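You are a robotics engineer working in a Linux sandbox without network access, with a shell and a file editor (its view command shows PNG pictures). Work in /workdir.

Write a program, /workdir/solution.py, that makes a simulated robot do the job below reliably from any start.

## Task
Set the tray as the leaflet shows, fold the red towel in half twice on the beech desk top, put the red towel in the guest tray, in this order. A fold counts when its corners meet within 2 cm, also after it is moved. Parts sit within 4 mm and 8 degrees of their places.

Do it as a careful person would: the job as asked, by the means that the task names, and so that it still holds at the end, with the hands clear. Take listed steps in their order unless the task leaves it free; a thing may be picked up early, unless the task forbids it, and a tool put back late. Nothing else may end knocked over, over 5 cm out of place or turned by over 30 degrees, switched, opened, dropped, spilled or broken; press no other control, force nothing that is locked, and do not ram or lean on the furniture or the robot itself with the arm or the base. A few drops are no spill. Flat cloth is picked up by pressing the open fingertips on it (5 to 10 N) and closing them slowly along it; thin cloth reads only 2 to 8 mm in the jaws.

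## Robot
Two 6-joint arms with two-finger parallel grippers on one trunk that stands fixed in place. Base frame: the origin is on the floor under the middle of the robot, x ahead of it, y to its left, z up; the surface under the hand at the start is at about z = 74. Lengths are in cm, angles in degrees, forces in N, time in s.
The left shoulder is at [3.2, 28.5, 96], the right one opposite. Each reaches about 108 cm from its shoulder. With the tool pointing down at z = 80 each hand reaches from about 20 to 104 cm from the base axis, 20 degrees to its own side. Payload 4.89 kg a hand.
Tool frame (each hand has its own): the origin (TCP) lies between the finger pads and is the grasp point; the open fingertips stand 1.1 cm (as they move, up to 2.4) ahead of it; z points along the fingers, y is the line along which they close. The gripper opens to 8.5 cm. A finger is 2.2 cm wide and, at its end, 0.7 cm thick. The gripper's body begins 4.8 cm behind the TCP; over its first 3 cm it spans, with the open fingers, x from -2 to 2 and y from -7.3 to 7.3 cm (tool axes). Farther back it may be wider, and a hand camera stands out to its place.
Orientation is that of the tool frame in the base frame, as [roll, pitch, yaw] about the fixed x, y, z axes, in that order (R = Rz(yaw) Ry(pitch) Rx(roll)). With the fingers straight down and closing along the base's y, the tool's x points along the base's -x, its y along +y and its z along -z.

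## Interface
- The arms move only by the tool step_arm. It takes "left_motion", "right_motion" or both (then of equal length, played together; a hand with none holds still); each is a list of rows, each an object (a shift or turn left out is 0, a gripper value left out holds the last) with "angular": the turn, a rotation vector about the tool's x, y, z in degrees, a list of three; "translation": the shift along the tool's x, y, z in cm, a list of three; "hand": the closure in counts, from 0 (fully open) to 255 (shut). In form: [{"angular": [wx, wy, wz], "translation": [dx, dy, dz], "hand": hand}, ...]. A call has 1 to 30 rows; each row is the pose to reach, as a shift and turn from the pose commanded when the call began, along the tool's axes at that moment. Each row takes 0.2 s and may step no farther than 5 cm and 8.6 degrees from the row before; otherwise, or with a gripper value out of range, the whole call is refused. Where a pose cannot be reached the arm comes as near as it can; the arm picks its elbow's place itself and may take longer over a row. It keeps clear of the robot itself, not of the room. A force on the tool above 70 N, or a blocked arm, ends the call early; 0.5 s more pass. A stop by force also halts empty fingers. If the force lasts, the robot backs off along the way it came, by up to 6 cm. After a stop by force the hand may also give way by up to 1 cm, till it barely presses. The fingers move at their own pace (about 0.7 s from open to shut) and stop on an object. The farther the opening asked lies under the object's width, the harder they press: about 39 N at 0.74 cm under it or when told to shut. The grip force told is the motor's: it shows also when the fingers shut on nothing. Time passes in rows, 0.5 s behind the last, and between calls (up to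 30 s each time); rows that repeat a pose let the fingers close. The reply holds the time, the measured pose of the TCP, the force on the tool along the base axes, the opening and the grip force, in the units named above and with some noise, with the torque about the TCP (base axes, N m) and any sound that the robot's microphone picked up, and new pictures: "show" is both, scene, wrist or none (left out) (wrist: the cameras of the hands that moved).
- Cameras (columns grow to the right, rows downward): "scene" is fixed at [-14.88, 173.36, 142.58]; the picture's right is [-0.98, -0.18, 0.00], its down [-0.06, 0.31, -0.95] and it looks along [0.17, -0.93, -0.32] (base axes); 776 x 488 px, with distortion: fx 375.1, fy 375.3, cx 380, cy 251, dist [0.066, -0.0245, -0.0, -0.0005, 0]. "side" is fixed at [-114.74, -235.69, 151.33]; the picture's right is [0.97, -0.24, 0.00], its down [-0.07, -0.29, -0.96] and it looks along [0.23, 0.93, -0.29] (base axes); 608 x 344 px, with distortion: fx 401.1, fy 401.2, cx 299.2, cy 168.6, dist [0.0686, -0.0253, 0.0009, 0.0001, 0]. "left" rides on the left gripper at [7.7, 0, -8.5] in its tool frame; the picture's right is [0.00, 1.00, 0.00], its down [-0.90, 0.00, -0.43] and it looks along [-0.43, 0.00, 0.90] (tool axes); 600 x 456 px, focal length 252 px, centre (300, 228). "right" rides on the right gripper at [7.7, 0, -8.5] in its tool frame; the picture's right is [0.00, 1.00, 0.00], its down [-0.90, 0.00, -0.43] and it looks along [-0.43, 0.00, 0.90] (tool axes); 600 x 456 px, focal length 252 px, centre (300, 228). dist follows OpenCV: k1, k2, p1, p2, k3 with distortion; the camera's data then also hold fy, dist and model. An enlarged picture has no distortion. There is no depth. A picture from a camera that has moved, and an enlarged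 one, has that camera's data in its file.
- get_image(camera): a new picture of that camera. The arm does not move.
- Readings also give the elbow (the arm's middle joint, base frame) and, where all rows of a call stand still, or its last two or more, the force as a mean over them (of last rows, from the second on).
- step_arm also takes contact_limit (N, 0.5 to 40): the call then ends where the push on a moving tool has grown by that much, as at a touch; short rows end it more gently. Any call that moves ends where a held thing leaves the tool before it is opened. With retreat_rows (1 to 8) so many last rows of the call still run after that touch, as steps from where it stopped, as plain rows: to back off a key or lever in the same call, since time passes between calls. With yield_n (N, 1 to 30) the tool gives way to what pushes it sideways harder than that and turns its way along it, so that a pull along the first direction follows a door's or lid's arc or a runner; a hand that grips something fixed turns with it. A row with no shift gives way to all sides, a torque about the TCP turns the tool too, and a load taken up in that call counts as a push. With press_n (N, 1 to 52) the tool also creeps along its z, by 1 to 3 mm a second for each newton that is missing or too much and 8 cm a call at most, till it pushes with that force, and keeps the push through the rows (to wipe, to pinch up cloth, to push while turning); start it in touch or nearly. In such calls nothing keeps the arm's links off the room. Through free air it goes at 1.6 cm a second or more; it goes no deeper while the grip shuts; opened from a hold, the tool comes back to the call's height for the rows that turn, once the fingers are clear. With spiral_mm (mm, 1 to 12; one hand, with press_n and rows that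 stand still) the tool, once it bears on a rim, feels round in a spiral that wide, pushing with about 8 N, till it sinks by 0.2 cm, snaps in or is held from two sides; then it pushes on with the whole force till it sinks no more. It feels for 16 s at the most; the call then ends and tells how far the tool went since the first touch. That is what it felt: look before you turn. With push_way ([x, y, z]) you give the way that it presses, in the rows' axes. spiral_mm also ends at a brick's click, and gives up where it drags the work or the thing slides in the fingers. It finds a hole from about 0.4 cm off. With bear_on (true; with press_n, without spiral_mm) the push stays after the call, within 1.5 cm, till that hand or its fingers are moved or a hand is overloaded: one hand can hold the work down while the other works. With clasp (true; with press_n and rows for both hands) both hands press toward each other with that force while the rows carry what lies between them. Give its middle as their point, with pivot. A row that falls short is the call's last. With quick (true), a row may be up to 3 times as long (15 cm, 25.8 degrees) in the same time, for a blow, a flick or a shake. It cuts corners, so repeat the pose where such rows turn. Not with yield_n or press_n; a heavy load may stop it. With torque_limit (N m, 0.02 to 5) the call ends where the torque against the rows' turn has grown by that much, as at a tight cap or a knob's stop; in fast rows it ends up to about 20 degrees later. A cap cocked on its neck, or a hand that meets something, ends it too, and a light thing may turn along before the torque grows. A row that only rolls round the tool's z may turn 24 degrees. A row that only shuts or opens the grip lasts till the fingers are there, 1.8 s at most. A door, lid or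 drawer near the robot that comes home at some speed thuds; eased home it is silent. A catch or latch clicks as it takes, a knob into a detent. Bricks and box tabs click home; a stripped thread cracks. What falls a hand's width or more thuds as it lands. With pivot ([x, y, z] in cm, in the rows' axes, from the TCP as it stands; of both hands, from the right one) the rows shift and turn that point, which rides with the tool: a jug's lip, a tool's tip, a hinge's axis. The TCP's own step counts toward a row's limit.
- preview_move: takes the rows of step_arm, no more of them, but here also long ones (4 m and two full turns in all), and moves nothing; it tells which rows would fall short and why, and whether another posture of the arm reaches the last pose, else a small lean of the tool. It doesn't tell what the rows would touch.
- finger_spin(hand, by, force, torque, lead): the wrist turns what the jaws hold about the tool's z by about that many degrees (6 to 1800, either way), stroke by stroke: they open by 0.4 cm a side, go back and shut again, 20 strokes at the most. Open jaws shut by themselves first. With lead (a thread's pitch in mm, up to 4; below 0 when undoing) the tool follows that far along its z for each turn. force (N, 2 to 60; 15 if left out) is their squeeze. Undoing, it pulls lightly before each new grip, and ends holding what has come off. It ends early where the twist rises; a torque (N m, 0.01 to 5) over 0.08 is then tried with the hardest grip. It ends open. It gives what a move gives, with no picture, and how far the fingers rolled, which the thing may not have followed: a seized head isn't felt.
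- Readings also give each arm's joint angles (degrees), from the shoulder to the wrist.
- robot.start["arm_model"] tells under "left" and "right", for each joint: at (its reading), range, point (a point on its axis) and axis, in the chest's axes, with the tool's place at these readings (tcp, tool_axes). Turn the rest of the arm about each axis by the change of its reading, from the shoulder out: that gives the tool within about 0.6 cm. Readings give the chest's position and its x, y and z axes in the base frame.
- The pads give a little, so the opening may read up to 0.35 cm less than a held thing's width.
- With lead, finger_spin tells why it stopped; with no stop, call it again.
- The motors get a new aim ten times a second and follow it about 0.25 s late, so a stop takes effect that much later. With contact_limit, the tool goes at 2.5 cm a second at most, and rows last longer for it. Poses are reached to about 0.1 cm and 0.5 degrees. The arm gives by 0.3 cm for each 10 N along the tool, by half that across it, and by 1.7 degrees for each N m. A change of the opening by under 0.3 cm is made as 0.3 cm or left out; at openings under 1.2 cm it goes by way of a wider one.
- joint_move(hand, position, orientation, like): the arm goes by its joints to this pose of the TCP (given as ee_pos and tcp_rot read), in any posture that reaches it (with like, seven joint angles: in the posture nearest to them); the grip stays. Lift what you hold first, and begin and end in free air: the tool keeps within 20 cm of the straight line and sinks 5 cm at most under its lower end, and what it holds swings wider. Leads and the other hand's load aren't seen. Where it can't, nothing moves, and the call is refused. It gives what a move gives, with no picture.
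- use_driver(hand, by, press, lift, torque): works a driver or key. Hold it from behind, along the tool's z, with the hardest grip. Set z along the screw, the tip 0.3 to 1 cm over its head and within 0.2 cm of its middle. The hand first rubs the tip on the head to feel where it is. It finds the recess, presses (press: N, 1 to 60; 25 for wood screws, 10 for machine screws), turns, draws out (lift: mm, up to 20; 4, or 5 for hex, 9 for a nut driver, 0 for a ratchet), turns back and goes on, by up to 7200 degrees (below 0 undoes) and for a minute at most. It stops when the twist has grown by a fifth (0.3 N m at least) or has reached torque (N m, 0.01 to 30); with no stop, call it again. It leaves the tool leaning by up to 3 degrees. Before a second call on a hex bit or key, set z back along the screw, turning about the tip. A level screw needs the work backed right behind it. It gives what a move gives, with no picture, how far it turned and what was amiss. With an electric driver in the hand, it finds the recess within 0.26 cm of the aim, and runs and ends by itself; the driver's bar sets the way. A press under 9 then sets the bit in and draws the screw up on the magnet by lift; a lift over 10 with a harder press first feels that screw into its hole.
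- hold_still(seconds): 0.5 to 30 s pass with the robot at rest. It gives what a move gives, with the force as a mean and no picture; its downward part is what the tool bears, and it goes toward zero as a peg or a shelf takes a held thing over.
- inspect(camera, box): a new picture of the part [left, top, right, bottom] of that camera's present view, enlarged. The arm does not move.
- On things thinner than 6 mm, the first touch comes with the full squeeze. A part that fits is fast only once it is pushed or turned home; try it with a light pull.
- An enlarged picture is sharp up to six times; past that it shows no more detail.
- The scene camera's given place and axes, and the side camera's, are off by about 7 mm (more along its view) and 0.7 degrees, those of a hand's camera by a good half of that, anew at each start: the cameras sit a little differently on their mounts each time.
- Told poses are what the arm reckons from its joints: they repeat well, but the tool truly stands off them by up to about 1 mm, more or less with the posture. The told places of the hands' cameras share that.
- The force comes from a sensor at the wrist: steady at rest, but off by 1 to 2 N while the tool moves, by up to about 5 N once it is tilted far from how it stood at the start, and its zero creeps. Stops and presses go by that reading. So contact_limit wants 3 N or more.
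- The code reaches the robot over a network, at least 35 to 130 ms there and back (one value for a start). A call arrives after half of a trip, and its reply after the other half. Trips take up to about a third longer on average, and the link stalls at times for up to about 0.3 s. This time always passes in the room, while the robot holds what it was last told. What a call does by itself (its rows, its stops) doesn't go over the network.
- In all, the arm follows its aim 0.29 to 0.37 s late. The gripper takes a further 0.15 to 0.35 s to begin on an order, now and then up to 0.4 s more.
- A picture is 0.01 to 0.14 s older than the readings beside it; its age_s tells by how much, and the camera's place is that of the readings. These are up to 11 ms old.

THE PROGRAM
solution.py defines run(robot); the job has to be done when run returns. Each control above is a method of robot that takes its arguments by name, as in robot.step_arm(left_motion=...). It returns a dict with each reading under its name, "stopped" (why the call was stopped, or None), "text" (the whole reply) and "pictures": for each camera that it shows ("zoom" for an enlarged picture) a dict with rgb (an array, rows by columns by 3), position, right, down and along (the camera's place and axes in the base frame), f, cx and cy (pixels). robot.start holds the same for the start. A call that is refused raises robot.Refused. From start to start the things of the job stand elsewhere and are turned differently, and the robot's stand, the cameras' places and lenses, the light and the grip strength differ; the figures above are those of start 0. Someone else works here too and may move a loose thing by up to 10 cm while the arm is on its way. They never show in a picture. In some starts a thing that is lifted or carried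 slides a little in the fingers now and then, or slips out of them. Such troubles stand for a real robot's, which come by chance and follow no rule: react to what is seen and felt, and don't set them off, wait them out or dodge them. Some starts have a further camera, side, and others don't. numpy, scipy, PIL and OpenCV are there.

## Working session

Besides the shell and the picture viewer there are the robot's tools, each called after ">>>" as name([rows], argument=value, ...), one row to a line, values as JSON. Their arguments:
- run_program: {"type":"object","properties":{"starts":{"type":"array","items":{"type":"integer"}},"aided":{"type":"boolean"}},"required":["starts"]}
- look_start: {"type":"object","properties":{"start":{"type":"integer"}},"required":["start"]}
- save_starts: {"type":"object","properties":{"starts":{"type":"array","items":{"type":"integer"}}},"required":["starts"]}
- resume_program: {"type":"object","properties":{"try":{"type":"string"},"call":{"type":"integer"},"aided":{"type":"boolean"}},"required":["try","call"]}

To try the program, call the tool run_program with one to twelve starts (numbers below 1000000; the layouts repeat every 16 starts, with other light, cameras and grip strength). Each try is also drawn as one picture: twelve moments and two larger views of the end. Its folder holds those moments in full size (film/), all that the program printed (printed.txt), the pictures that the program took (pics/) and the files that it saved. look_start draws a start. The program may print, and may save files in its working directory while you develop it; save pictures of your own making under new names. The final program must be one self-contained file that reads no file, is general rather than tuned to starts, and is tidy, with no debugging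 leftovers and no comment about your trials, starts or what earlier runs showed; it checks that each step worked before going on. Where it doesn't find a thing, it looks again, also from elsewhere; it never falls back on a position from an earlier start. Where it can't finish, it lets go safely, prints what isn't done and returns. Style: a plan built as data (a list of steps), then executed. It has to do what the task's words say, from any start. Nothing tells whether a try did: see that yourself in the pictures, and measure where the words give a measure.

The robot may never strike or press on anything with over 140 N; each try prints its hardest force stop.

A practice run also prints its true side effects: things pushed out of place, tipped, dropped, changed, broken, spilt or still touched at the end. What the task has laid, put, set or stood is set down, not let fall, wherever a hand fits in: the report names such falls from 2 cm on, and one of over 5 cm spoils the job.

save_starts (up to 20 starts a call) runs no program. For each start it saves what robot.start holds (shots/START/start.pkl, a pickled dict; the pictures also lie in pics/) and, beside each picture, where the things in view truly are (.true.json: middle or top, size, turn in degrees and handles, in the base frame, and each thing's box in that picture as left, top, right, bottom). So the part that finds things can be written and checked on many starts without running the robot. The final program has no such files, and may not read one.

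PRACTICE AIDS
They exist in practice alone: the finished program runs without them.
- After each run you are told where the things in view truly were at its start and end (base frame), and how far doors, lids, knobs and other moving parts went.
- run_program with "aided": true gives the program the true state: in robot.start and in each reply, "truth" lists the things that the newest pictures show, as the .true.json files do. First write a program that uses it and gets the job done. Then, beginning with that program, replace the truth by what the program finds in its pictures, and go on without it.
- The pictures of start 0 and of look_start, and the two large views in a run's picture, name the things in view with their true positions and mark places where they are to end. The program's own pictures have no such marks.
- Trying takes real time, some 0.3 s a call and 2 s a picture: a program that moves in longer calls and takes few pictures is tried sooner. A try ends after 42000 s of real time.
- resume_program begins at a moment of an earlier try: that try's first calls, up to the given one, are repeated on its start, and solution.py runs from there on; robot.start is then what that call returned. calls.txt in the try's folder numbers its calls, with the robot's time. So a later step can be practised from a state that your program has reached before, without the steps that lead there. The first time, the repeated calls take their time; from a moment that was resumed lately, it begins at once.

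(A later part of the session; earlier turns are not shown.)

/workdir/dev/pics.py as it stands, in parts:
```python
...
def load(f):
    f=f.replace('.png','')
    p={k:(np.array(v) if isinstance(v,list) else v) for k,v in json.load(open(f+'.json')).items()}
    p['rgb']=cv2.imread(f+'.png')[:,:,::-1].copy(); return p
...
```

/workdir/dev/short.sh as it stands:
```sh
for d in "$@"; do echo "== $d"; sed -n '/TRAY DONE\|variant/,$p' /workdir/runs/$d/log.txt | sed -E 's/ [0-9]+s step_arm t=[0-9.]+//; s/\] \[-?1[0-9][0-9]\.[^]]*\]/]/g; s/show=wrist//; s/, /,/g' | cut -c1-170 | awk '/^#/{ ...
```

```bash
cd /workdir; sh dev/short.sh 023_start63 024_start63
```

```text
== 023_start63
variant 0
#1 1s get_image camera=right TEXT taken towel [[69.2,-9.9,74.1],[68.5,17.8,74.1],[68.3,17.4,74.6],[70.0,-10.1,74.8]] 0.5 76.2
#2 | l13 [70.7,4.44,76.27] F[-0.2,-0.1,0.6] o8.52 | r13 [86.21,4.69,76.09] F[0.4,0.1,-0.1] o8.52 pinch at right [86.4 4.7] changed 0.01 pinch at left [71.3 4.4] changed 0.01
#3 | l4 [71.34,4.36,75.59] F[-3.5,0.9,15.2] o8.52 | r4 [86.45,4.79,75.34] F[-3.1,-0.7,15.0] o8.52 press_n=16.0
#4 | l6 [71.05,4.27,76.85] F[1.3,-1.4,17.7] o1.56 | r6 [86.37,4.68,76.65] F[-0.6,-2.0,16.4] o0.39 press_n=16.0 towel [[69.6,-6.5,74.1],[69.1,14.6,74.2],[68.1,13.2,74.6],[70.5,-6.8,74.4]] 0.38 77.7
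#5 | l2 [70.88,4.42,77.06] F[0.1,-0.4,0.1] o1.89 
#6 | l3 [70.98,4.83,77.36] F[0.3,-0.2,0.1] o1.89 towel [[69.6,-6.6,74.1],[69.7,15.8,74.2],[68.7,14.3,74.7],[70.5,-6.9,74.5]] 0.39 77.8
#7 | l1 [70.94,4.88,77.5] F[0.8,-0.9,2.4] o0.39 towel [[69.2,-5.6,74.1],[69.7,15.8,74.2],[68.7,14.2,74.7],[70.0,-6.0,74.5]] 0.38 78.1
#8 | l3 [71.0,4.23,77.53] F[0.4,-1.7,8.8] o0.39 
#9 | l3 [71.03,4.35,79.94] F[-0.3,-0.2,-0.1] o0.39 | r3 [86.27,4.75,78.56] F[0.2,0.2,-0.3] o0.39 towel [[68.5,-4.0,74.1],[69.7,15.5,74.2],[68.7,13.9,74.5],[69.3,-4.6,74.6]] 0.36 80.6 pinched [0.39,0.39]
#10 | l6 [71.21,4.32,90.63] F[-0.2,-0.2,-0.1] o0.39 | r6 [86.17,4.52,90.58] F[0.2,0.2,-0.8] o0.39 towel [[69.4,5.2,77.9],[71.4,5.9,75.0],[69.3,6.1,77.7],[70.1,4.2,77.7]] 0.08 91.3
#11 | l4 [70.67,4.28,90.71] F[1.7,-0.2,0.0] o0.39 | r4 [86.56,4.59,90.51] F[-1.6,-0.2,-0.6] o0.39 contact_limit=3.0 STOP stopped in row 3 (right hand): the force on the towel [[69.0,4.2,77.8],[71.2,4.4,75.1],[69.3,5.2,77.6],[69.6,3.0,77.9]] 0.08 91.4 stretched
#12 | l5 [70.38,13.64,88.77] F[0.2,-0.5,0.0] o0.39 | r5 [85.59,13.13,88.86] F[0.1,0.0,-0.4] o0.39 towel [[69.2,12.8,76.3],[71.6,11.3,74.1],[69.2,14.4,75.9],[70.1,11.3,76.3]] 0.08 89.7
#13 | l12 [71.08,-10.39,77.72] F[1.4,1.6,8.2] o0.39 | r12 [86.26,-10.34,77.16] F[-0.6,-0.3,1.4] o0.39 towel [[67.8,-1.9,74.5],[71.4,-0.2,74.1],[68.3,-0.2,74.7],[68.7,-2.1,74.1]] 0.23 78.5
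#14 | l2 [71.07,-10.43,77.79] F[0.4,-0.2,0.4] o3.99 | r2 [86.25,-10.35,77.11] F[-0.2,0.1,0.0] o3.99 
#15 | l5 [71.05,-10.35,86.31] F[-0.3,0.0,0.1] o3.99 | r5 [86.19,-10.36,86.12] F[0.3,-0.3,-0.1] o3.99 
#16 | l14 [62.15,42.03,101.72] F[0.1,-0.2,0.3] o8.49 | r14 [78.94,-13.31,111.91] F[-0.1,-0.4,-0.6] o8.49 towel [[67.6,-2.1,74.5],[71.3,-0.2,74.1],[68.2,-0.3,74.9],[68.6,-2.2,74.1]] 0.27 77.0
#17 388s inspect camera=right box=[233,65,444,226] TRUTH [[67.6,-2.1,74.5],[71.3,-0.2,74.1],[68.2,-0.3,74.9],[68.6,-2.2,74.1]] all 4.18 folded? share 0.264 [78.3 -6.5] [19.8 14.3] 3.9 0.8 tray [ 79.25 -30.5 ] guess [ 78.9 -30.4] score 0.85
#18 | r9 [78.65,-11.72,76.8] F[0.3,-0.7,0.3] o6.00 towel [[67.6,-2.1,74.5],[71.3,-0.2,74.1],[68.2,-0.3,75.0],[68.6,-2.2,74.1]] 0.27 77.0 pinch at right [ 78.6 -11.7] changed 0.02
#19 | r4 [78.7,-11.67,76.0] F[-2.3,0.2,7.7] o6.09 press_n=7.0
#20 | r11 [78.61,-9.49,76.72] F[0.6,-2.5,7.8] o1.32 press_n=7.0
#21 | r2 [78.59,-9.45,76.75] F[0.2,-1.0,6.6] o0.63 press_n=7.0
#22 | r3 [78.5,-9.38,79.34] F[-0.1,-0.4,-0.6] o0.39 towel [[67.3,-4.8,74.7],[70.8,-2.3,74.1],[67.6,-2.7,74.4],[68.4,-4.9,74.1]] 0.22 80.0 pinched [0.39]
#23 | r14 [79.27,-32.88,77.66] F[0.3,1.2,3.9] o0.45 towel [[68.1,-27.0,75.0],[69.8,-22.9,74.6],[68.6,-25.1,75.8],[70.3,-23.1,74.6]] 0.22 78.4
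#24 | r11 [79.26,-35.17,77.57] F[0.2,-0.1,-0.2] o5.52 
#25 | r5 [79.21,-35.17,86.56] F[0.2,-0.2,-0.5] o5.52 
#26 | l7 [62.17,42.07,101.75] F[-0.4,0.6,0.9] o8.49 | r7 [79.26,-30.45,111.95] F[-0.2,0.4,-0.5] o8.52 towel [[68.1,-27.0,74.7],[69.8,-22.9,74.6],[68.4,-25.1,75.5],[70.3,-23.1,74.6]] 0.23 78.2
#27 676s inspect camera=right box=[189,65,408,231] TRUTH [[68.1,-27.0,74.7],[69.8,-22.9,74.6],[68.4,-25.1,75.5],[70.3,-23.1,74.6]] all 4.48 folded? share 0.251 [ 79. -29.3] [20.1 13.3] 7.8 1.3 tray [ 79.25 -30.75] guess [ 79.2 -30.5] score 0.86

== 024_start63
variant 1
#1 1s get_image camera=right TEXT taken towel [[69.2,-9.9,74.1],[68.5,17.8,74.1],[68.3,17.4,74.6],[70.0,-10.1,74.8]] 0.5 76.2
#2 | l13 [70.52,4.38,76.67] F[-0.4,0.1,0.8] o7.32 | r13 [86.16,4.72,76.52] F[-0.2,0.2,-0.3] o7.32 pinch at right [86.4 4.7] changed 0.01 pinch at left [71.2 4.4] changed 0.01
#3 | l4 [71.06,4.36,76.01] F[-3.0,-0.5,8.7] o7.44 | r4 [86.35,4.77,75.71] F[-2.2,-0.8,11.8] o7.53 press_n=12.0
#4 | l6 [70.97,4.22,76.82] F[1.0,-1.7,14.0] o1.32 | r6 [86.31,4.65,76.67] F[0.8,-1.8,12.0] o1.11 press_n=12.0 towel [[69.4,-7.1,74.1],[69.2,15.4,74.1],[68.7,14.4,74.4],[70.3,-7.4,74.5]] 0.41 77.2
#5 | l2 [70.82,4.36,77.02] F[0.0,0.1,0.7] o1.92 
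#6 | l3 [70.87,4.89,77.33] F[0.2,-0.4,0.3] o1.92 towel [[69.5,-7.2,74.1],[69.5,15.9,74.1],[69.0,14.8,74.6],[70.4,-7.5,74.6]] 0.41 77.3
#7 | l1 [70.8,4.78,77.4] F[0.1,-0.2,0.3] o1.29 towel [[69.6,-7.4,74.1],[69.4,15.7,74.2],[68.8,14.4,74.5],[70.5,-7.7,74.7]] 0.41 77.3
#8 | l3 [70.94,4.33,77.07] F[-0.2,0.1,0.6] o1.29 
#9 | l2 [70.87,4.33,77.22] F[-0.2,0.2,-0.2] o1.89 
#10 | l3 [70.92,3.8,77.57] F[-0.4,0.0,0.2] o1.89 towel [[69.7,-7.5,74.1],[69.5,15.8,74.1],[68.9,14.6,74.7],[70.6,-7.8,74.6]] 0.41 77.4
#11 | l1 [70.87,3.83,77.58] F[-0.2,-0.1,0.6] o1.29 towel [[69.7,-7.5,74.1],[69.5,15.8,74.1],[68.9,14.6,74.7],[70.6,-7.8,74.5]] 0.41 77.4
#12 | l3 [70.9,4.36,77.29] F[-0.2,-0.1,0.4] o1.29 
#13 | l2 [70.88,4.36,77.41] F[-0.2,-0.3,0.3] o1.89 
#14 | l3 [70.92,4.89,77.8] F[0.4,0.0,0.3] o1.89 towel [[69.7,-7.5,74.1],[69.5,15.8,74.1],[68.9,14.6,74.7],[70.6,-7.8,74.6]] 0.41 77.4
#15 | l1 [70.92,4.89,77.81] F[0.2,0.1,0.7] o1.23 towel [[69.7,-7.5,74.1],[69.5,15.7,74.2],[68.8,14.4,74.5],[70.6,-7.8,74.5]] 0.41 77.4
#16 | l3 [70.88,4.41,77.49] F[-0.2,0.5,0.7] o1.23 
#17 | l3 [70.87,4.42,80.48] F[0.2,0.0,0.2] o1.23 | r3 [86.22,4.7,78.88] F[0.3,0.0,-0.9] o1.08 towel [[69.4,-7.4,74.1],[69.5,15.3,74.1],[68.6,13.8,74.4],[70.0,-7.4,74.4]] 0.4 79.9 pinched [1.23,1.08]
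#18 | l6 [71.01,4.39,90.75] F[0.0,0.0,0.2] o1.23 | r6 [86.07,4.48,90.63] F[0.1,0.1,-0.8] o1.08 towel [[73.2,-1.0,74.1],[76.6,11.5,74.1],[69.5,5.0,78.1],[69.8,2.5,76.1]] 0.15 90.2
#19 | l4 [70.35,4.4,90.76] F[1.6,-0.1,0.4] o1.23 | r4 [86.73,4.42,90.6] F[-1.5,-0.3,-0.4] o1.08 contact_limit=3.0 STOP stopped in row 4 (right hand): the force on the to towel [[73.7,-0.8,74.1],[77.3,11.5,74.1],[69.3,5.7,78.3],[69.5,3.1,76.1]] 0.15 90.3 stretc
#20 | l5 [70.1,13.66,89.41] F[-0.1,0.0,0.1] o1.23 | r5 [85.8,13.24,89.35] F[0.1,-0.2,-0.1] o1.08 towel [[78.3,1.2,74.2],[79.0,16.0,74.1],[69.0,14.1,77.2],[70.7,12.6,74.7]] 0.16 89.2
#21 | l12 [70.81,-10.43,77.34] F[0.0,0.5,1.6] o1.23 | r12 [86.51,-10.29,77.31] F[0.1,1.0,2.9] o1.08 towel [[78.2,-1.9,74.1],[76.7,4.9,74.1],[69.2,-0.1,75.0],[69.5,1.4,74.6]] 0.27 77.9
#22 | l2 [70.79,-10.42,77.34] F[0.0,0.6,1.0] o4.05 | r2 [86.49,-10.35,77.08] F[0.7,-0.2,-0.3] o3.99 
#23 | l5 [70.79,-10.36,86.3] F[-0.1,0.1,0.5] o4.05 | r5 [86.51,-10.34,86.12] F[0.1,0.0,-0.5] o3.99 
#24 | l14 [61.98,42.06,101.87] F[0.2,0.2,0.4] o8.52 | r14 [78.88,-13.26,111.9] F[0.2,-0.2,-0.2] o8.52 towel [[78.2,-1.9,74.1],[75.3,4.8,74.1],[69.2,-0.1,74.9],[69.5,1.4,74.5]] 0.29 78.0
#25 501s inspect camera=right box=[249,75,458,234] TRUTH [[78.2,-1.9,74.1],[75.3,4.8,74.1],[69.2,-0.1,74.9],[69.5,1.4,74.5]] all 9.31 folded? share 0.285 [79.1 -4.5] [19.4 15.7] 3.2 1.5
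```

```bash
cd /workdir
grep -h "^front" runs/015_start*/log.txt runs/013_start*/log.txt | cut -c1-20 | tr '\n' ' '; python3 - <<'EOF'
import json,glob
for f in sorted(glob.glob('/workdir/shots/*/pics/*_scene.true.json'))[:16]:
    t=json.load(open(f)); t=t if isinstance(t,list) else t.get('things',t)
    d=[x for x in t if x['name']=='beech desk top']
    print(f.split('/')[3],[{k:v for k,v in x.items() if k not in('name','box')} for x in d][:1])
EOF
```

```text
front 57.25 2.3 7.0  front 57.0 3.0 7.0 4 front 57.25 2.3 8.0  front 57.25 3.0 8.0  front 62.25 2.3 7.5  front 62.25 2.6 7.5  front 57.25 WIDE 7.5 front 57.25 WIDE 7.5 front 62.0 WIDE 8.3  front 57.25 WIDE 8.3 front 57.25 WIDE 8.3 front 62.25 WIDE 8.3 0 [{'top': [87.8, -6.0, 74.0], 'size': [119.0, 61.0], 'yaw': -90.0}]
1 [{'top': [87.8, -11.0, 74.0], 'size': [119.0, 61.0], 'yaw': -90.0}]
10 [{'top': [87.8, -6.0, 74.0], 'size': [119.0, 61.0], 'yaw': -90.0}]
11 [{'top': [87.8, -1.0, 74.0], 'size': [119.0, 61.0], 'yaw': -90.0}]
12 [{'top': [87.8, -6.0, 74.0], 'size': [119.0, 61.0], 'yaw': -90.0}]
13 [{'top': [87.8, -1.0, 74.0], 'size': [119.0, 61.0], 'yaw': -90.0}]
14 [{'top': [87.8, -6.0, 74.0], 'size': [119.0, 61.0], 'yaw': -90.0}]
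15 [{'top': [92.8, 4.0, 74.0], 'size': [119.0, 61.0], 'yaw': -90.0}]
2 [{'top': [87.8, -1.0, 74.0], 'size': [119.0, 61.0], 'yaw': -90.0}]
3 [{'top': [87.8, -6.0, 74.0], 'size': [119.0, 61.0], 'yaw': -90.0}]
4 [{'top': [87.8, -6.0, 74.0], 'size': [119.0, 61.0], 'yaw': -90.0}]
5 [{'top': [87.8, -6.0, 74.0], 'size': [119.0, 61.0], 'yaw': -90.0}]
6 [{'top': [92.8, -6.0, 74.0], 'size': [119.0, 61.0], 'yaw': -90.0}]
7 [{'top': [87.8, -1.0, 74.0], 'size': [119.0, 61.0], 'yaw': -90.0}]
8 [{'top': [87.8, -1.0, 74.0], 'size': [119.0, 61.0], 'yaw': -90.0}]
9 [{'top': [87.8, -6.0, 74.0], 'size': [119.0, 61.0], 'yaw': -90.0}]
```

```bash
cd /workdir && ls && wc -l src/*.py dev/*.py
```

```text
build.py
dev
mont.py
pics
runs
shots
solution.py
src
start0
truths.py
view
    25 src/a_head.py
   184 src/b_motion.py
   265 src/c_vision.py
   130 src/d_bench.py
   243 src/e_tray.py
   120 src/f_cloth.py
   330 src/g_towel.py
    59 dev/base.py
    12 dev/common.py
    75 dev/common_old.py
    34 dev/debug.py
    21 dev/e_all.py
    24 dev/e_f1.py
    23 dev/e_f2.py
    13 dev/e_pose.py
    27 dev/e_prev.py
    15 dev/e_survey.py
    41 dev/e_t1.py
    40 dev/e_t2.py
     2 dev/e_tray.py
    39 dev/e_x.py
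  1297 dev/lib.py
    60 dev/mock.py
    12 dev/pics.py
    24 dev/prof.py
    13 dev/sheet.py
    18 dev/t1.py
    13 dev/t10.py
     7 dev/t11.py
     4 dev/t12.py
    10 dev/t13.py
    12 dev/t14.py
     8 dev/t15.py
    11 dev/t16.py
    13 dev/t17.py
    15 dev/t18.py
    27 dev/t2.py
    35 dev/t3.py
     9 dev/t4.py
    11 dev/t5.py
    22 dev/t6.py
    25 dev/t7.py
    31 dev/t8.py
     7 dev/t9.py
    36 dev/util.py
    10 dev/zooms.py
  3452 total
```

```bash
cd /workdir && cat src/a_head.py src/b_motion.py src/c_vision.py
```

```text
"""Set the guest tea tray, fold the red towel twice and lay it in the tray.

Lengths are in cm and angles in degrees, in the robot's base frame.  A hand's pose is the
6-vector (x, y, z, yaw, lean x, lean y): at yaw 0 the hand camera looks along +x and the jaws
close along y; the lean is the way the fingers point off the vertical, its length the angle.
"""
import itertools
from dataclasses import dataclass

import cv2
import numpy as np
from scipy import ndimage, optimize
from scipy.spatial.transform import Rotation

HANDS = ("left", "right")
SIDE = {"left": 1.0, "right": -1.0}
UP = np.array([0.0, 0.0, 1.0])
TOOL_DOWN = np.diag([-1.0, 1.0, -1.0])
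DESK_GUESS = 74.0
OPEN = 8.5
FINGER_WIDTH = 2.2


class Trouble(Exception):
    """A step did not work out."""


# ---------------------------------------------------------------- geometry

def unit(vector):
    return np.asarray(vector, float) / max(np.linalg.norm(vector), 1e-9)


def heading(angle):
    return np.array([np.cos(np.radians(angle)), np.sin(np.radians(angle))])


def bearing(vector):
    return float(np.degrees(np.arctan2(vector[1], vector[0])))


def wrap(angle, period=360.0):
    return (angle + period / 2) % period - period / 2


def across(vector):
    return np.array([-vector[1], vector[0]])


def gap(a, b):
    return float(np.linalg.norm(np.asarray(a)[:2] - np.asarray(b)[:2]))


def pose_at(xy, z, yaw=0.0, lean=(0.0, 0.0)):
    return np.array([xy[0], xy[1], z, yaw, lean[0], lean[1]], float)


def shifted(pose, xy=(0.0, 0.0), z=0.0):
    return pose + np.array([xy[0], xy[1], z, 0.0, 0.0, 0.0])


def swing(lean):
    return Rotation.from_rotvec([lean[1], -lean[0], 0.0], degrees=True).as_matrix()


def axes_of(pose):
    return swing(pose[4:]) @ Rotation.from_euler("z", pose[3], degrees=True).as_matrix() @ TOOL_DOWN


def tip_length(opening):
    """How far the fingertips stand ahead of the TCP at this opening."""
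    return float(np.interp(opening, [0.0, 2.0, 4.5, 5.8, 7.0, 8.5], [2.45, 2.42, 2.2, 1.98, 1.68, 1.1]))


def tip_pose(xy, z, opening, yaw=0.0, lean=(0.0, 0.0)):
    """The pose that puts the point between the fingertips at this place."""
    pose = pose_at(xy, z, yaw, lean)
    pose[:3] -= tip_length(opening) * axes_of(pose)[:, 2]
    return pose


# ---------------------------------------------------------------- the arms

class Arms:
    """Moves the hands along paths of poses and keeps the newest readings."""

    STILL = {"translation": [0.0, 0.0, 0.0], "angular": [0.0, 0.0, 0.0]}
    GIVE = 0.055  # how far the told pose lies under the measured one for each newton of push

    def __init__(self, robot):
        self.robot = robot
        self.reply = robot.start
        self.halt = None
        self.aim = dict.fromkeys(HANDS, np.zeros(6))
        self.aim = {hand: self.measured(hand) for hand in HANDS}
        self.links = {hand: self._links(hand) for hand in HANDS}

    def _links(self, hand):
        model = self.robot.start["arm_model"][hand]
        point, axis = np.array(model["point"]), np.array(model["axis"])
        tcp, along = np.array(model["tcp"]), np.array(model["tool_axes"])[2]
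        hinge = unit(axis[1])
        wrist = (tcp - point[5]) @ along
        centre = tcp - wrist * along

        def span(a, b):
            return np.linalg.norm(np.cross(a - b, hinge))

        return {"shoulder": point[0] + self.robot.start["chest position"], "wrist": wrist,
                "aside": (centre - point[0]) @ hinge, "offset": span(centre, point[4]),
                "length": span(point[3], point[1]) + span(point[4], point[3])}

    def spare_reach(self, hand, pose):
        """How much longer the arm could stretch at this pose."""
        link, along = self.links[hand], axes_of(pose)[:, 2]
        centre = pose[:3] - link["wrist"] * along - link["shoulder"]
        turn = bearing(centre) - np.degrees(np.arcsin(link["aside"] / np.linalg.norm(centre[:2])))
        hinge = np.append(across(heading(turn)), 0.0)
        elbow_end = centre - link["offset"] * unit(np.cross(along, hinge))
        return link["length"] - np.linalg.norm(np.cross(elbow_end, hinge))

    def reaching(self, hand, xy, z, yaw, opening=0.0, lean=(0.0, 0.0)):
        """The pose with the fingertips' lowest edge at this place, leaning outward no more than the reach asks for.

        Where it can, it leans so that both fingertips stay level.
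        """
        outward = unit(np.asarray(xy)[:2] - self.links[hand]["shoulder"][:2])
        if opening and abs(outward @ heading(yaw)) > 0.6:
            outward = heading(yaw) * np.sign(outward @ heading(yaw))
        for angle in np.arange(0.0, 50.0, 2.0):
            pose = tip_pose(xy, z, opening, yaw, np.asarray(lean) + angle * outward)
            if self.spare_reach(hand, pose) > 2.0:
                break
        return shifted(pose, z=FINGER_WIDTH / 2 * abs(axes_of(pose)[2, 0]))

    def measured(self, hand):
        axes = Rotation.from_euler("xyz", self.reply[hand + "_tcp_rot"], degrees=True).as_matrix()
        lean = unit(axes[:2, 2]) * np.degrees(np.arccos(np.clip(-axes[2, 2], -1.0, 1.0)))
        yaw, near = bearing((swing(lean).T @ axes @ TOOL_DOWN)[:, 0]), self.aim[hand][3]
        point = self.reply[hand + "_ee_pos"]
        return pose_at(point, point[2], near + wrap(yaw - near), lean)

    def pose(self, hand):
        """The pose that the hand was last told to hold."""
        return self.aim[hand].copy()

    def force(self, hand):
        return np.array(self.reply[hand + "_force"], float)

    def opening(self, hand):
        return float(self.reply[hand + "_opening"])

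    def _step(self, rows, **options):
        self.reply = self.robot.step_arm(**{hand + "_motion": r for hand, r in rows.items()}, **options)
        errors = {hand: self.measured(hand) - self.aim[hand] for hand in rows}
        short = "press_n" not in options and any(np.linalg.norm(error[:3]) > 1.0 for error in errors.values())
        self.halt = self.reply["stopped"] or ("it fell short" if short else None)
        for hand, error in errors.items():
            self.aim[hand] = self.aim[hand] + (1.0 if self.halt or "press_n" in options else 0.25) * error
            if "press_n" in options:
                self.aim[hand][2] -= self.GIVE * max(self.force(hand)[2], 0.0)
        return bool(self.halt)

    @staticmethod
    def _counts(opening):
        return int(np.clip(round(255 * (1 - opening / OPEN)), 0, 255))

    def move(self, paths, step=4.5, opening=None, **options):
        """Play equally long lists of poses together.  Returns True if the move was stopped."""
        paths = {hand: np.vstack([self.pose(hand), path]) for hand, path in paths.items()}
        legs = np.array([np.diff(path, axis=0) for path in paths.values()])
        shift = np.linalg.norm(legs[..., :3], axis=2) / step
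        turn = np.hypot(legs[..., 3], np.linalg.norm(legs[..., 4:], axis=2)) / 7.5
        clock = np.append(0.0, np.cumsum(np.maximum(shift, turn).max(axis=0) + 1e-6))
        ticks = np.linspace(0.0, clock[-1], int(np.ceil(clock[-1])) + 1)[1:]
        if "contact_limit" not in options:
            ticks = np.append(ticks[:-1], clock[-1] - np.array([0.25 * ticks[0], 0.0]))
        for part in np.array_split(ticks, int(np.ceil(len(ticks) / 30))):
            rows = {}
            for hand, path in paths.items():
                poses = np.array([np.interp(part, clock, column) for column in path.T]).T
                rows[hand] = [self._row(self.aim[hand], pose, opening) for pose in poses]
                self.aim[hand] = poses[-1]
            if self._step(rows, **options):
                return True
        return False

    def _row(self, start, pose, opening):
        axes = axes_of(start)
        turn = Rotation.from_matrix(axes.T @ axes_of(pose)).as_rotvec(degrees=True)
        row = {"translation": (axes.T @ (pose - start)[:3]).tolist(), "angular": turn.tolist()}
        return row if opening is None else dict(row, hand=self._counts(opening))

    def grip(self, hands, *openings, **options):
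        """Take the jaws through these openings with the hands at rest."""
        rows = [dict(self.STILL, hand=self._counts(opening)) for opening in openings]
        return self._step({hand: rows for hand in hands}, **options)

    def grip_aside(self, ways, start, end, **options):
        """Change the opening slowly, while the finger that is on the given side of each hand stays where it is."""
        rows, openings = {}, np.linspace(start, end, int(abs(start - end) / 0.4) + 1)[1:]
        for hand, way in ways.items():
            pose = self.pose(hand)
            rows[hand] = [self._row(pose, shifted(pose, way * (start - opening) / 2), opening) for opening in openings]
            self.aim[hand] = shifted(pose, way * (start - end) / 2)
        return self._step(rows, **options)

    def rest(self, hands, rows=2, **options):
        return self._step({hand: [self.STILL] * rows for hand in hands}, **options)


# ---------------------------------------------------------------- pictures

CELL = 0.25
WORK_X = np.arange(50.0, 112.0, CELL)
WORK_Y = np.arange(-66.0, 66.0, CELL)


def plane(xs, ys, z):
    """A level grid of points: its rows run along x, its columns along y."""
    x, y = np.meshgrid(xs, ys, indexing="ij")
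    return np.stack([x, y, np.full_like(x, z)], axis=-1)


def sample(image, pixels):
    pixels = np.asarray(pixels, np.float32)
    return cv2.remap(image, pixels[..., 0], pixels[..., 1], cv2.INTER_LINEAR, borderMode=cv2.BORDER_REPLICATE)


def ramp(value, low, high):
    return np.clip((value - low) / (high - low), 0.0, 1.0)


class Camera:
    """What is known of a hand camera: its error on the mount, and the desk's tint as it sees it."""

    def __init__(self):
        self.mount = np.zeros(6)
        self.tint = None


class View:
    """One picture of a hand camera."""

    def __init__(self, picture, camera, opening):
        self.camera, self.opening = camera, opening
        self.told_eye = np.array(picture["position"], float)
        told = np.array([picture["right"], picture["down"], picture["along"]], float).T
        self.told_axes = Rotation.from_matrix(told).as_matrix()
        self.focal = float(picture["f"])
        self.centre = np.array([picture["cx"], picture["cy"]], float) - 0.5
        self.tone = np.log(cv2.GaussianBlur(picture["rgb"].astype(np.float32), (0, 0), 0.8) + 6.0)
        self.size = np.array(self.tone.shape[1::-1])

    @property
    def eye(self):
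        return self.told_eye + self.told_axes @ self.camera.mount[:3]

    @property
    def axes(self):
        return self.told_axes @ Rotation.from_rotvec(self.camera.mount[3:], degrees=True).as_matrix()

    def project(self, points):
        local = (points - self.eye) @ self.axes
        return self.centre + self.focal * local[..., :2] / np.maximum(local[..., 2:], 0.1)

    def sees(self, points):
        """Whether these points lie in the picture and clear of the hand's own fingers."""
        pixels, slit = self.project(points), self.opening / 2
        aside, down = np.moveaxis((pixels - self.centre) / self.focal, -1, 0)
        depth = np.minimum((points - self.eye) @ self.axes[:, 2], 15.0)
        between = (np.abs(aside) * depth < slit - 0.15) & (down < 0.62)
        beside = (np.abs(aside) > 0.15 * slit + 0.1) & (down < 0.3)
        inside = np.all((pixels > 1) & (pixels < self.size - 2), axis=-1) & (depth > 1.0)
        return inside & ((down < 0.1) | between | beside)

    def chroma(self):
        return np.stack([self.tone[..., 0] - self.tone[..., 1], self.tone[..., 2] - self.tone[..., 1]], axis=-1)

    def learn_tint(self, desk):
        grid = plane(np.arange(62.0, 92.0), np.arange(-25.0, 45.0), desk)
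        self.camera.tint = np.median(sample(self.chroma(), self.project(grid))[self.sees(grid)], axis=0)

    def colour(self, name):
        """How much each pixel looks like a material, from 0 to 1, whatever the shadows."""
        red, blue = np.moveaxis(self.chroma() - self.camera.tint, -1, 0)
        if name == "clay":
            return ramp(red, 0.08, 0.22)
        if name == "grey":
            return ramp(blue - red, 0.15, 0.42)
        if name == "gold":
            return ramp(-blue, -0.2, 0.4)
        if name == "wood":
            return (1 - ramp(np.abs(blue - red), 0.15, 0.25)) * (1 - ramp(red + 0.65 * blue, 0.08, 0.16))
        pale = ramp(blue + 0.25 * red, 0.06, 0.16)
        return pale if name == "pale" else pale * ramp(red + 0.65 * blue, 0.05, 0.15)


# ---------------------------------------------------------------- round things

@dataclass(frozen=True)
class Round:
    """A turned shape.  Heights count from its foot."""

    name: str
    colour: str
    face: tuple          # inner radius, outer radius and height of its face as seen from above
    edges: tuple         # radius and height of each sharp circle
    height: float
    profile: tuple = ()  # radius and height of the circles that make its silhouette
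    width: float = 0.0   # where the jaws take it
    tips: float = 0.0    # height of the fingertips there


CUP = Round("clay cup", "clay", (0.0, 2.9, 7.2), ((2.89, 7.2), (2.5, 7.14)), 7.2,
            ((2.0, 0.0), (2.8, 1.95), (2.89, 7.2)), 5.8, 4.0)
STRAINER = Round("tea strainer", "grey", (0.0, 2.9, 4.9), ((2.93, 4.8), (2.18, 4.7)), 4.9,
                 ((2.0, 0.05), (2.93, 4.8)), 5.8, 4.15)
LID = Round("clay lid", "clay", (0.0, 2.9, 1.1), ((2.89, 1.13), (1.0, 2.84)), 3.0, ((2.87, 0.83), (2.89, 1.13)), 2.0, 1.45)
POT = Round("sugar pot", "grey", (0.0, 2.2, 3.8), ((1.93, 4.25),), 5.6,
            ((1.63, 0.0), (2.18, 1.35), (2.22, 3.0), (1.93, 4.25), (0.4, 5.57)), 4.4, 1.9)
BIG_RING = Round("large ring", "gold", (2.17, 2.97, 0.75), ((2.97, 0.77), (2.17, 0.5)), 0.8)
SMALL_RING = Round("small ring", "gold", (1.75, 2.48, 0.75), ((2.48, 0.77), (1.75, 0.5)), 0.8)
PARTS = (CUP, STRAINER, LID, POT)
RINGS = (BIG_RING, SMALL_RING)
TRAY_FLOOR = 0.5
LEVEL = np.eye(5)[:2]


def spot(shape, views, foot, near=None, within=3.0, taken=()):
    """Where the shape's face stands out best from its surroundings, and how well (0 to 1)."""
    xs, ys = WORK_X, WORK_Y
    if near is not None:
        xs, ys = (c + np.arange(-within - 4.5, within + 4.6, CELL) for c in near[:2])
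    inner, outer, height = shape.face
    radius = np.hypot(*np.mgrid[-17:18, -17:18]) * CELL
    face = (radius >= inner) & (radius <= outer - 0.1)
    around = (radius < inner - 0.3) | (radius > outer + 0.3) & (radius < outer + 1.1)
    grid = plane(xs, ys, foot + height)
    total, weight = np.zeros(grid.shape[:2]), np.zeros(grid.shape[:2])
    for view in views:
        seen = view.sees(grid).astype(np.float32)
        value = sample(view.colour(shape.colour), view.project(grid)) * seen
        kernels = [(k / k.sum()).astype(np.float32) for k in (face, around)]
        shares = [cv2.filter2D(seen, -1, k, borderType=cv2.BORDER_CONSTANT) for k in kernels]
        means = [cv2.filter2D(value, -1, k) / np.maximum(s, 0.05) for k, s in zip(kernels, shares)]
        trust = ramp(shares[0], 0.5, 0.9) * ramp(shares[1], 0.2, 0.6)
        total += trust * (means[0] - means[1])
        weight += trust
    score = total / np.maximum(weight, max(1.0, 0.6 * len(views)))
    if near is not None:
        score[np.linalg.norm(grid[..., :2] - near[:2], axis=-1) > within] = -1.0
    for other in taken:
        score[np.linalg.norm(grid[..., :2] - other[:2], axis=-1) < 4.4] = -1.0
    best = np.unravel_index(np.argmax(score), score.shape)
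    return np.append(grid[best][:2], foot), float(score[best])


def spot_all(shapes, views, foot, taken=()):
    """Find look-alike shapes together, each at a place of its own: {shape: (foot, score)}."""
    def in_order(order):
        found = {}
        for shape in order:
            found[shape] = spot(shape, views, foot, taken=[*taken, *(place for place, _ in found.values())])
        return found

    return max(map(in_order, itertools.permutations(shapes)), key=lambda f: sum(score for _, score in f.values()))


def posed(points, state):
    """Points of a shape in the base frame.  Its state is its foot and its tilt, five numbers."""
    return state[:3] + points @ swing(state[3:]).T


def circles(radii_and_heights, count):
    angle = np.linspace(0.0, 2 * np.pi, count, endpoint=False)
    radial = np.stack([np.cos(angle), np.sin(angle), 0 * angle], axis=-1)
    return np.vstack([radius * radial + height * UP for radius, height in radii_and_heights])


def outline(shape, view, state):
    """Points of the shape that show as edges, with their pixels and the edges' normals there."""
    points = circles(shape.edges, 48)
    if shape.profile:
        skin = circles(shape.profile, 180)
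        outermost = np.argmax(view.project(posed(skin, state)) @ circles([(1.0, 0.0)], 64)[:, :2].T, axis=0)
        points = np.vstack([points, skin[outermost]])
    pixels = view.project(posed(points, state))
    along = view.project(posed(points + 0.02 * np.cross(UP, points), state)) - pixels
    normals = np.stack([along[:, 1], -along[:, 0]], axis=-1)
    return points, pixels, normals / np.linalg.norm(normals, axis=1, keepdims=True)


def snap(shape, view, state, changes):
    """Among these changes of the state, the one that lays the outline best on the picture's edges."""
    points, _, normals = outline(shape, view, state)
    placed = posed(points, state)
    seen = view.sees(placed)
    if seen.sum() < 8:
        return changes[0] * 0.0
    placed, normals = placed[seen], normals[seen]
    turns = np.radians(changes[:, [4, 3, 3]] * [1.0, -1.0, 0.0])
    pixels = view.project(placed + changes[:, None, :3] + np.cross(turns[:, None], placed - state[:3]))
    contrast = np.linalg.norm(sample(view.tone, pixels + normals) - sample(view.tone, pixels - normals), axis=-1)
    cost = 0.02 * np.linalg.norm(changes[:, :3], axis=1) + 0.002 * np.linalg.norm(changes[:, 3:], axis=1)
    return changes[np.argmax(np.sqrt(np.minimum(contrast, 0.6)).mean(axis=1) - cost)]


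def trace(shape, view, state):
    """The picture's edges next to the outline (points on the shape, pixels, normals), and its size."""
    points, pixels, normals = outline(shape, view, state)
    reach = np.clip(0.16 * view.focal / np.linalg.norm(state[:3] + shape.height * UP - view.eye), 1.8, 4.0)
    steps = np.linspace(-reach, reach, 17)
    line = pixels[:, None] + steps[None, :, None] * normals[:, None]
    half = 0.7 * normals[:, None]
    contrast = np.linalg.norm(sample(view.tone, line + half) - sample(view.tone, line - half), axis=-1)
    peak = contrast.argmax(axis=1)
    keep = view.sees(posed(points, state)) & (peak > 0) & (peak < len(steps) - 1) & (contrast.max(axis=1) > 0.04)
    return (points[keep], line[np.arange(len(peak)), peak][keep], normals[keep]), len(points)


def misfit(view, traced, state):
    points, pixels, normals = traced
    return np.sum((view.project(posed(points, state)) - pixels) * normals, axis=1)


def upright(foot):
    return np.append(foot, [0.0, 0.0])


def measure(shape, view, state, reach=0.8, ways=LEVEL):
    """Fit the shape to one picture: its new state, and the share of its outline that agrees.

    It is sought along the given ways of changing the state, and then fitted along these and level.
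    """
    ticks = np.linspace(-reach, reach, 2 * int(round(reach / (0.05 * len(ways)))) + 1)
    start, free = state, np.vstack([LEVEL, ways[np.any(ways[:, 2:], axis=1)]])
    state = state + snap(shape, view, state, np.array(list(itertools.product(ticks, repeat=len(ways)))) @ ways)
    for _ in range(3):
        traced, count = trace(shape, view, state)
        if len(traced[0]) < 12:
            return start, 0.0

        def errors(values):
            changed = state + values @ free
            return np.append(misfit(view, traced, changed), (changed - start)[2:] * [2.0, 0.2, 0.2])

        state = state + optimize.least_squares(errors, np.zeros(len(free)), loss="cauchy", f_scale=0.5).x @ free
    return state, np.sum(np.abs(misfit(view, traced, state)) < 0.9) / count


def calibrate(views, places):
    """Adjust the cameras' mounts and the places of the shapes till all views agree."""
    cameras = list(dict.fromkeys(view.camera for view in views))
    shapes = list(places)
    for reach in (1.2, 0.3):
        sightings = []
        for view, shape in itertools.product(views, shapes):
            state, share = measure(shape, view, upright(places[shape]), reach)
            if share > 0.4:
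                sightings.append((view, shape, trace(shape, view, state)[0]))
        start = np.array([places[shape][:2] for shape in shapes])

        def errors(values):
            mounts, shifts = values[:6 * len(cameras)].reshape(-1, 6), values[6 * len(cameras):].reshape(-1, 2)
            for camera, mount in zip(cameras, mounts):
                camera.mount = mount.copy()
            for shape, xy in zip(shapes, start + shifts):
                places[shape] = np.append(xy, places[shape][2])
            fits = [misfit(view, traced, upright(places[shape])) for view, shape, traced in sightings]
            return np.concatenate(fits + [(mounts * [3.0, 3.0, 1.2, 3.0, 3.0, 3.0]).ravel(), 0.1 * shifts.ravel()])

        values = np.concatenate([camera.mount for camera in cameras] + [0.0 * start.ravel()])
        errors(optimize.least_squares(errors, values, loss="soft_l1", f_scale=0.7).x)
```

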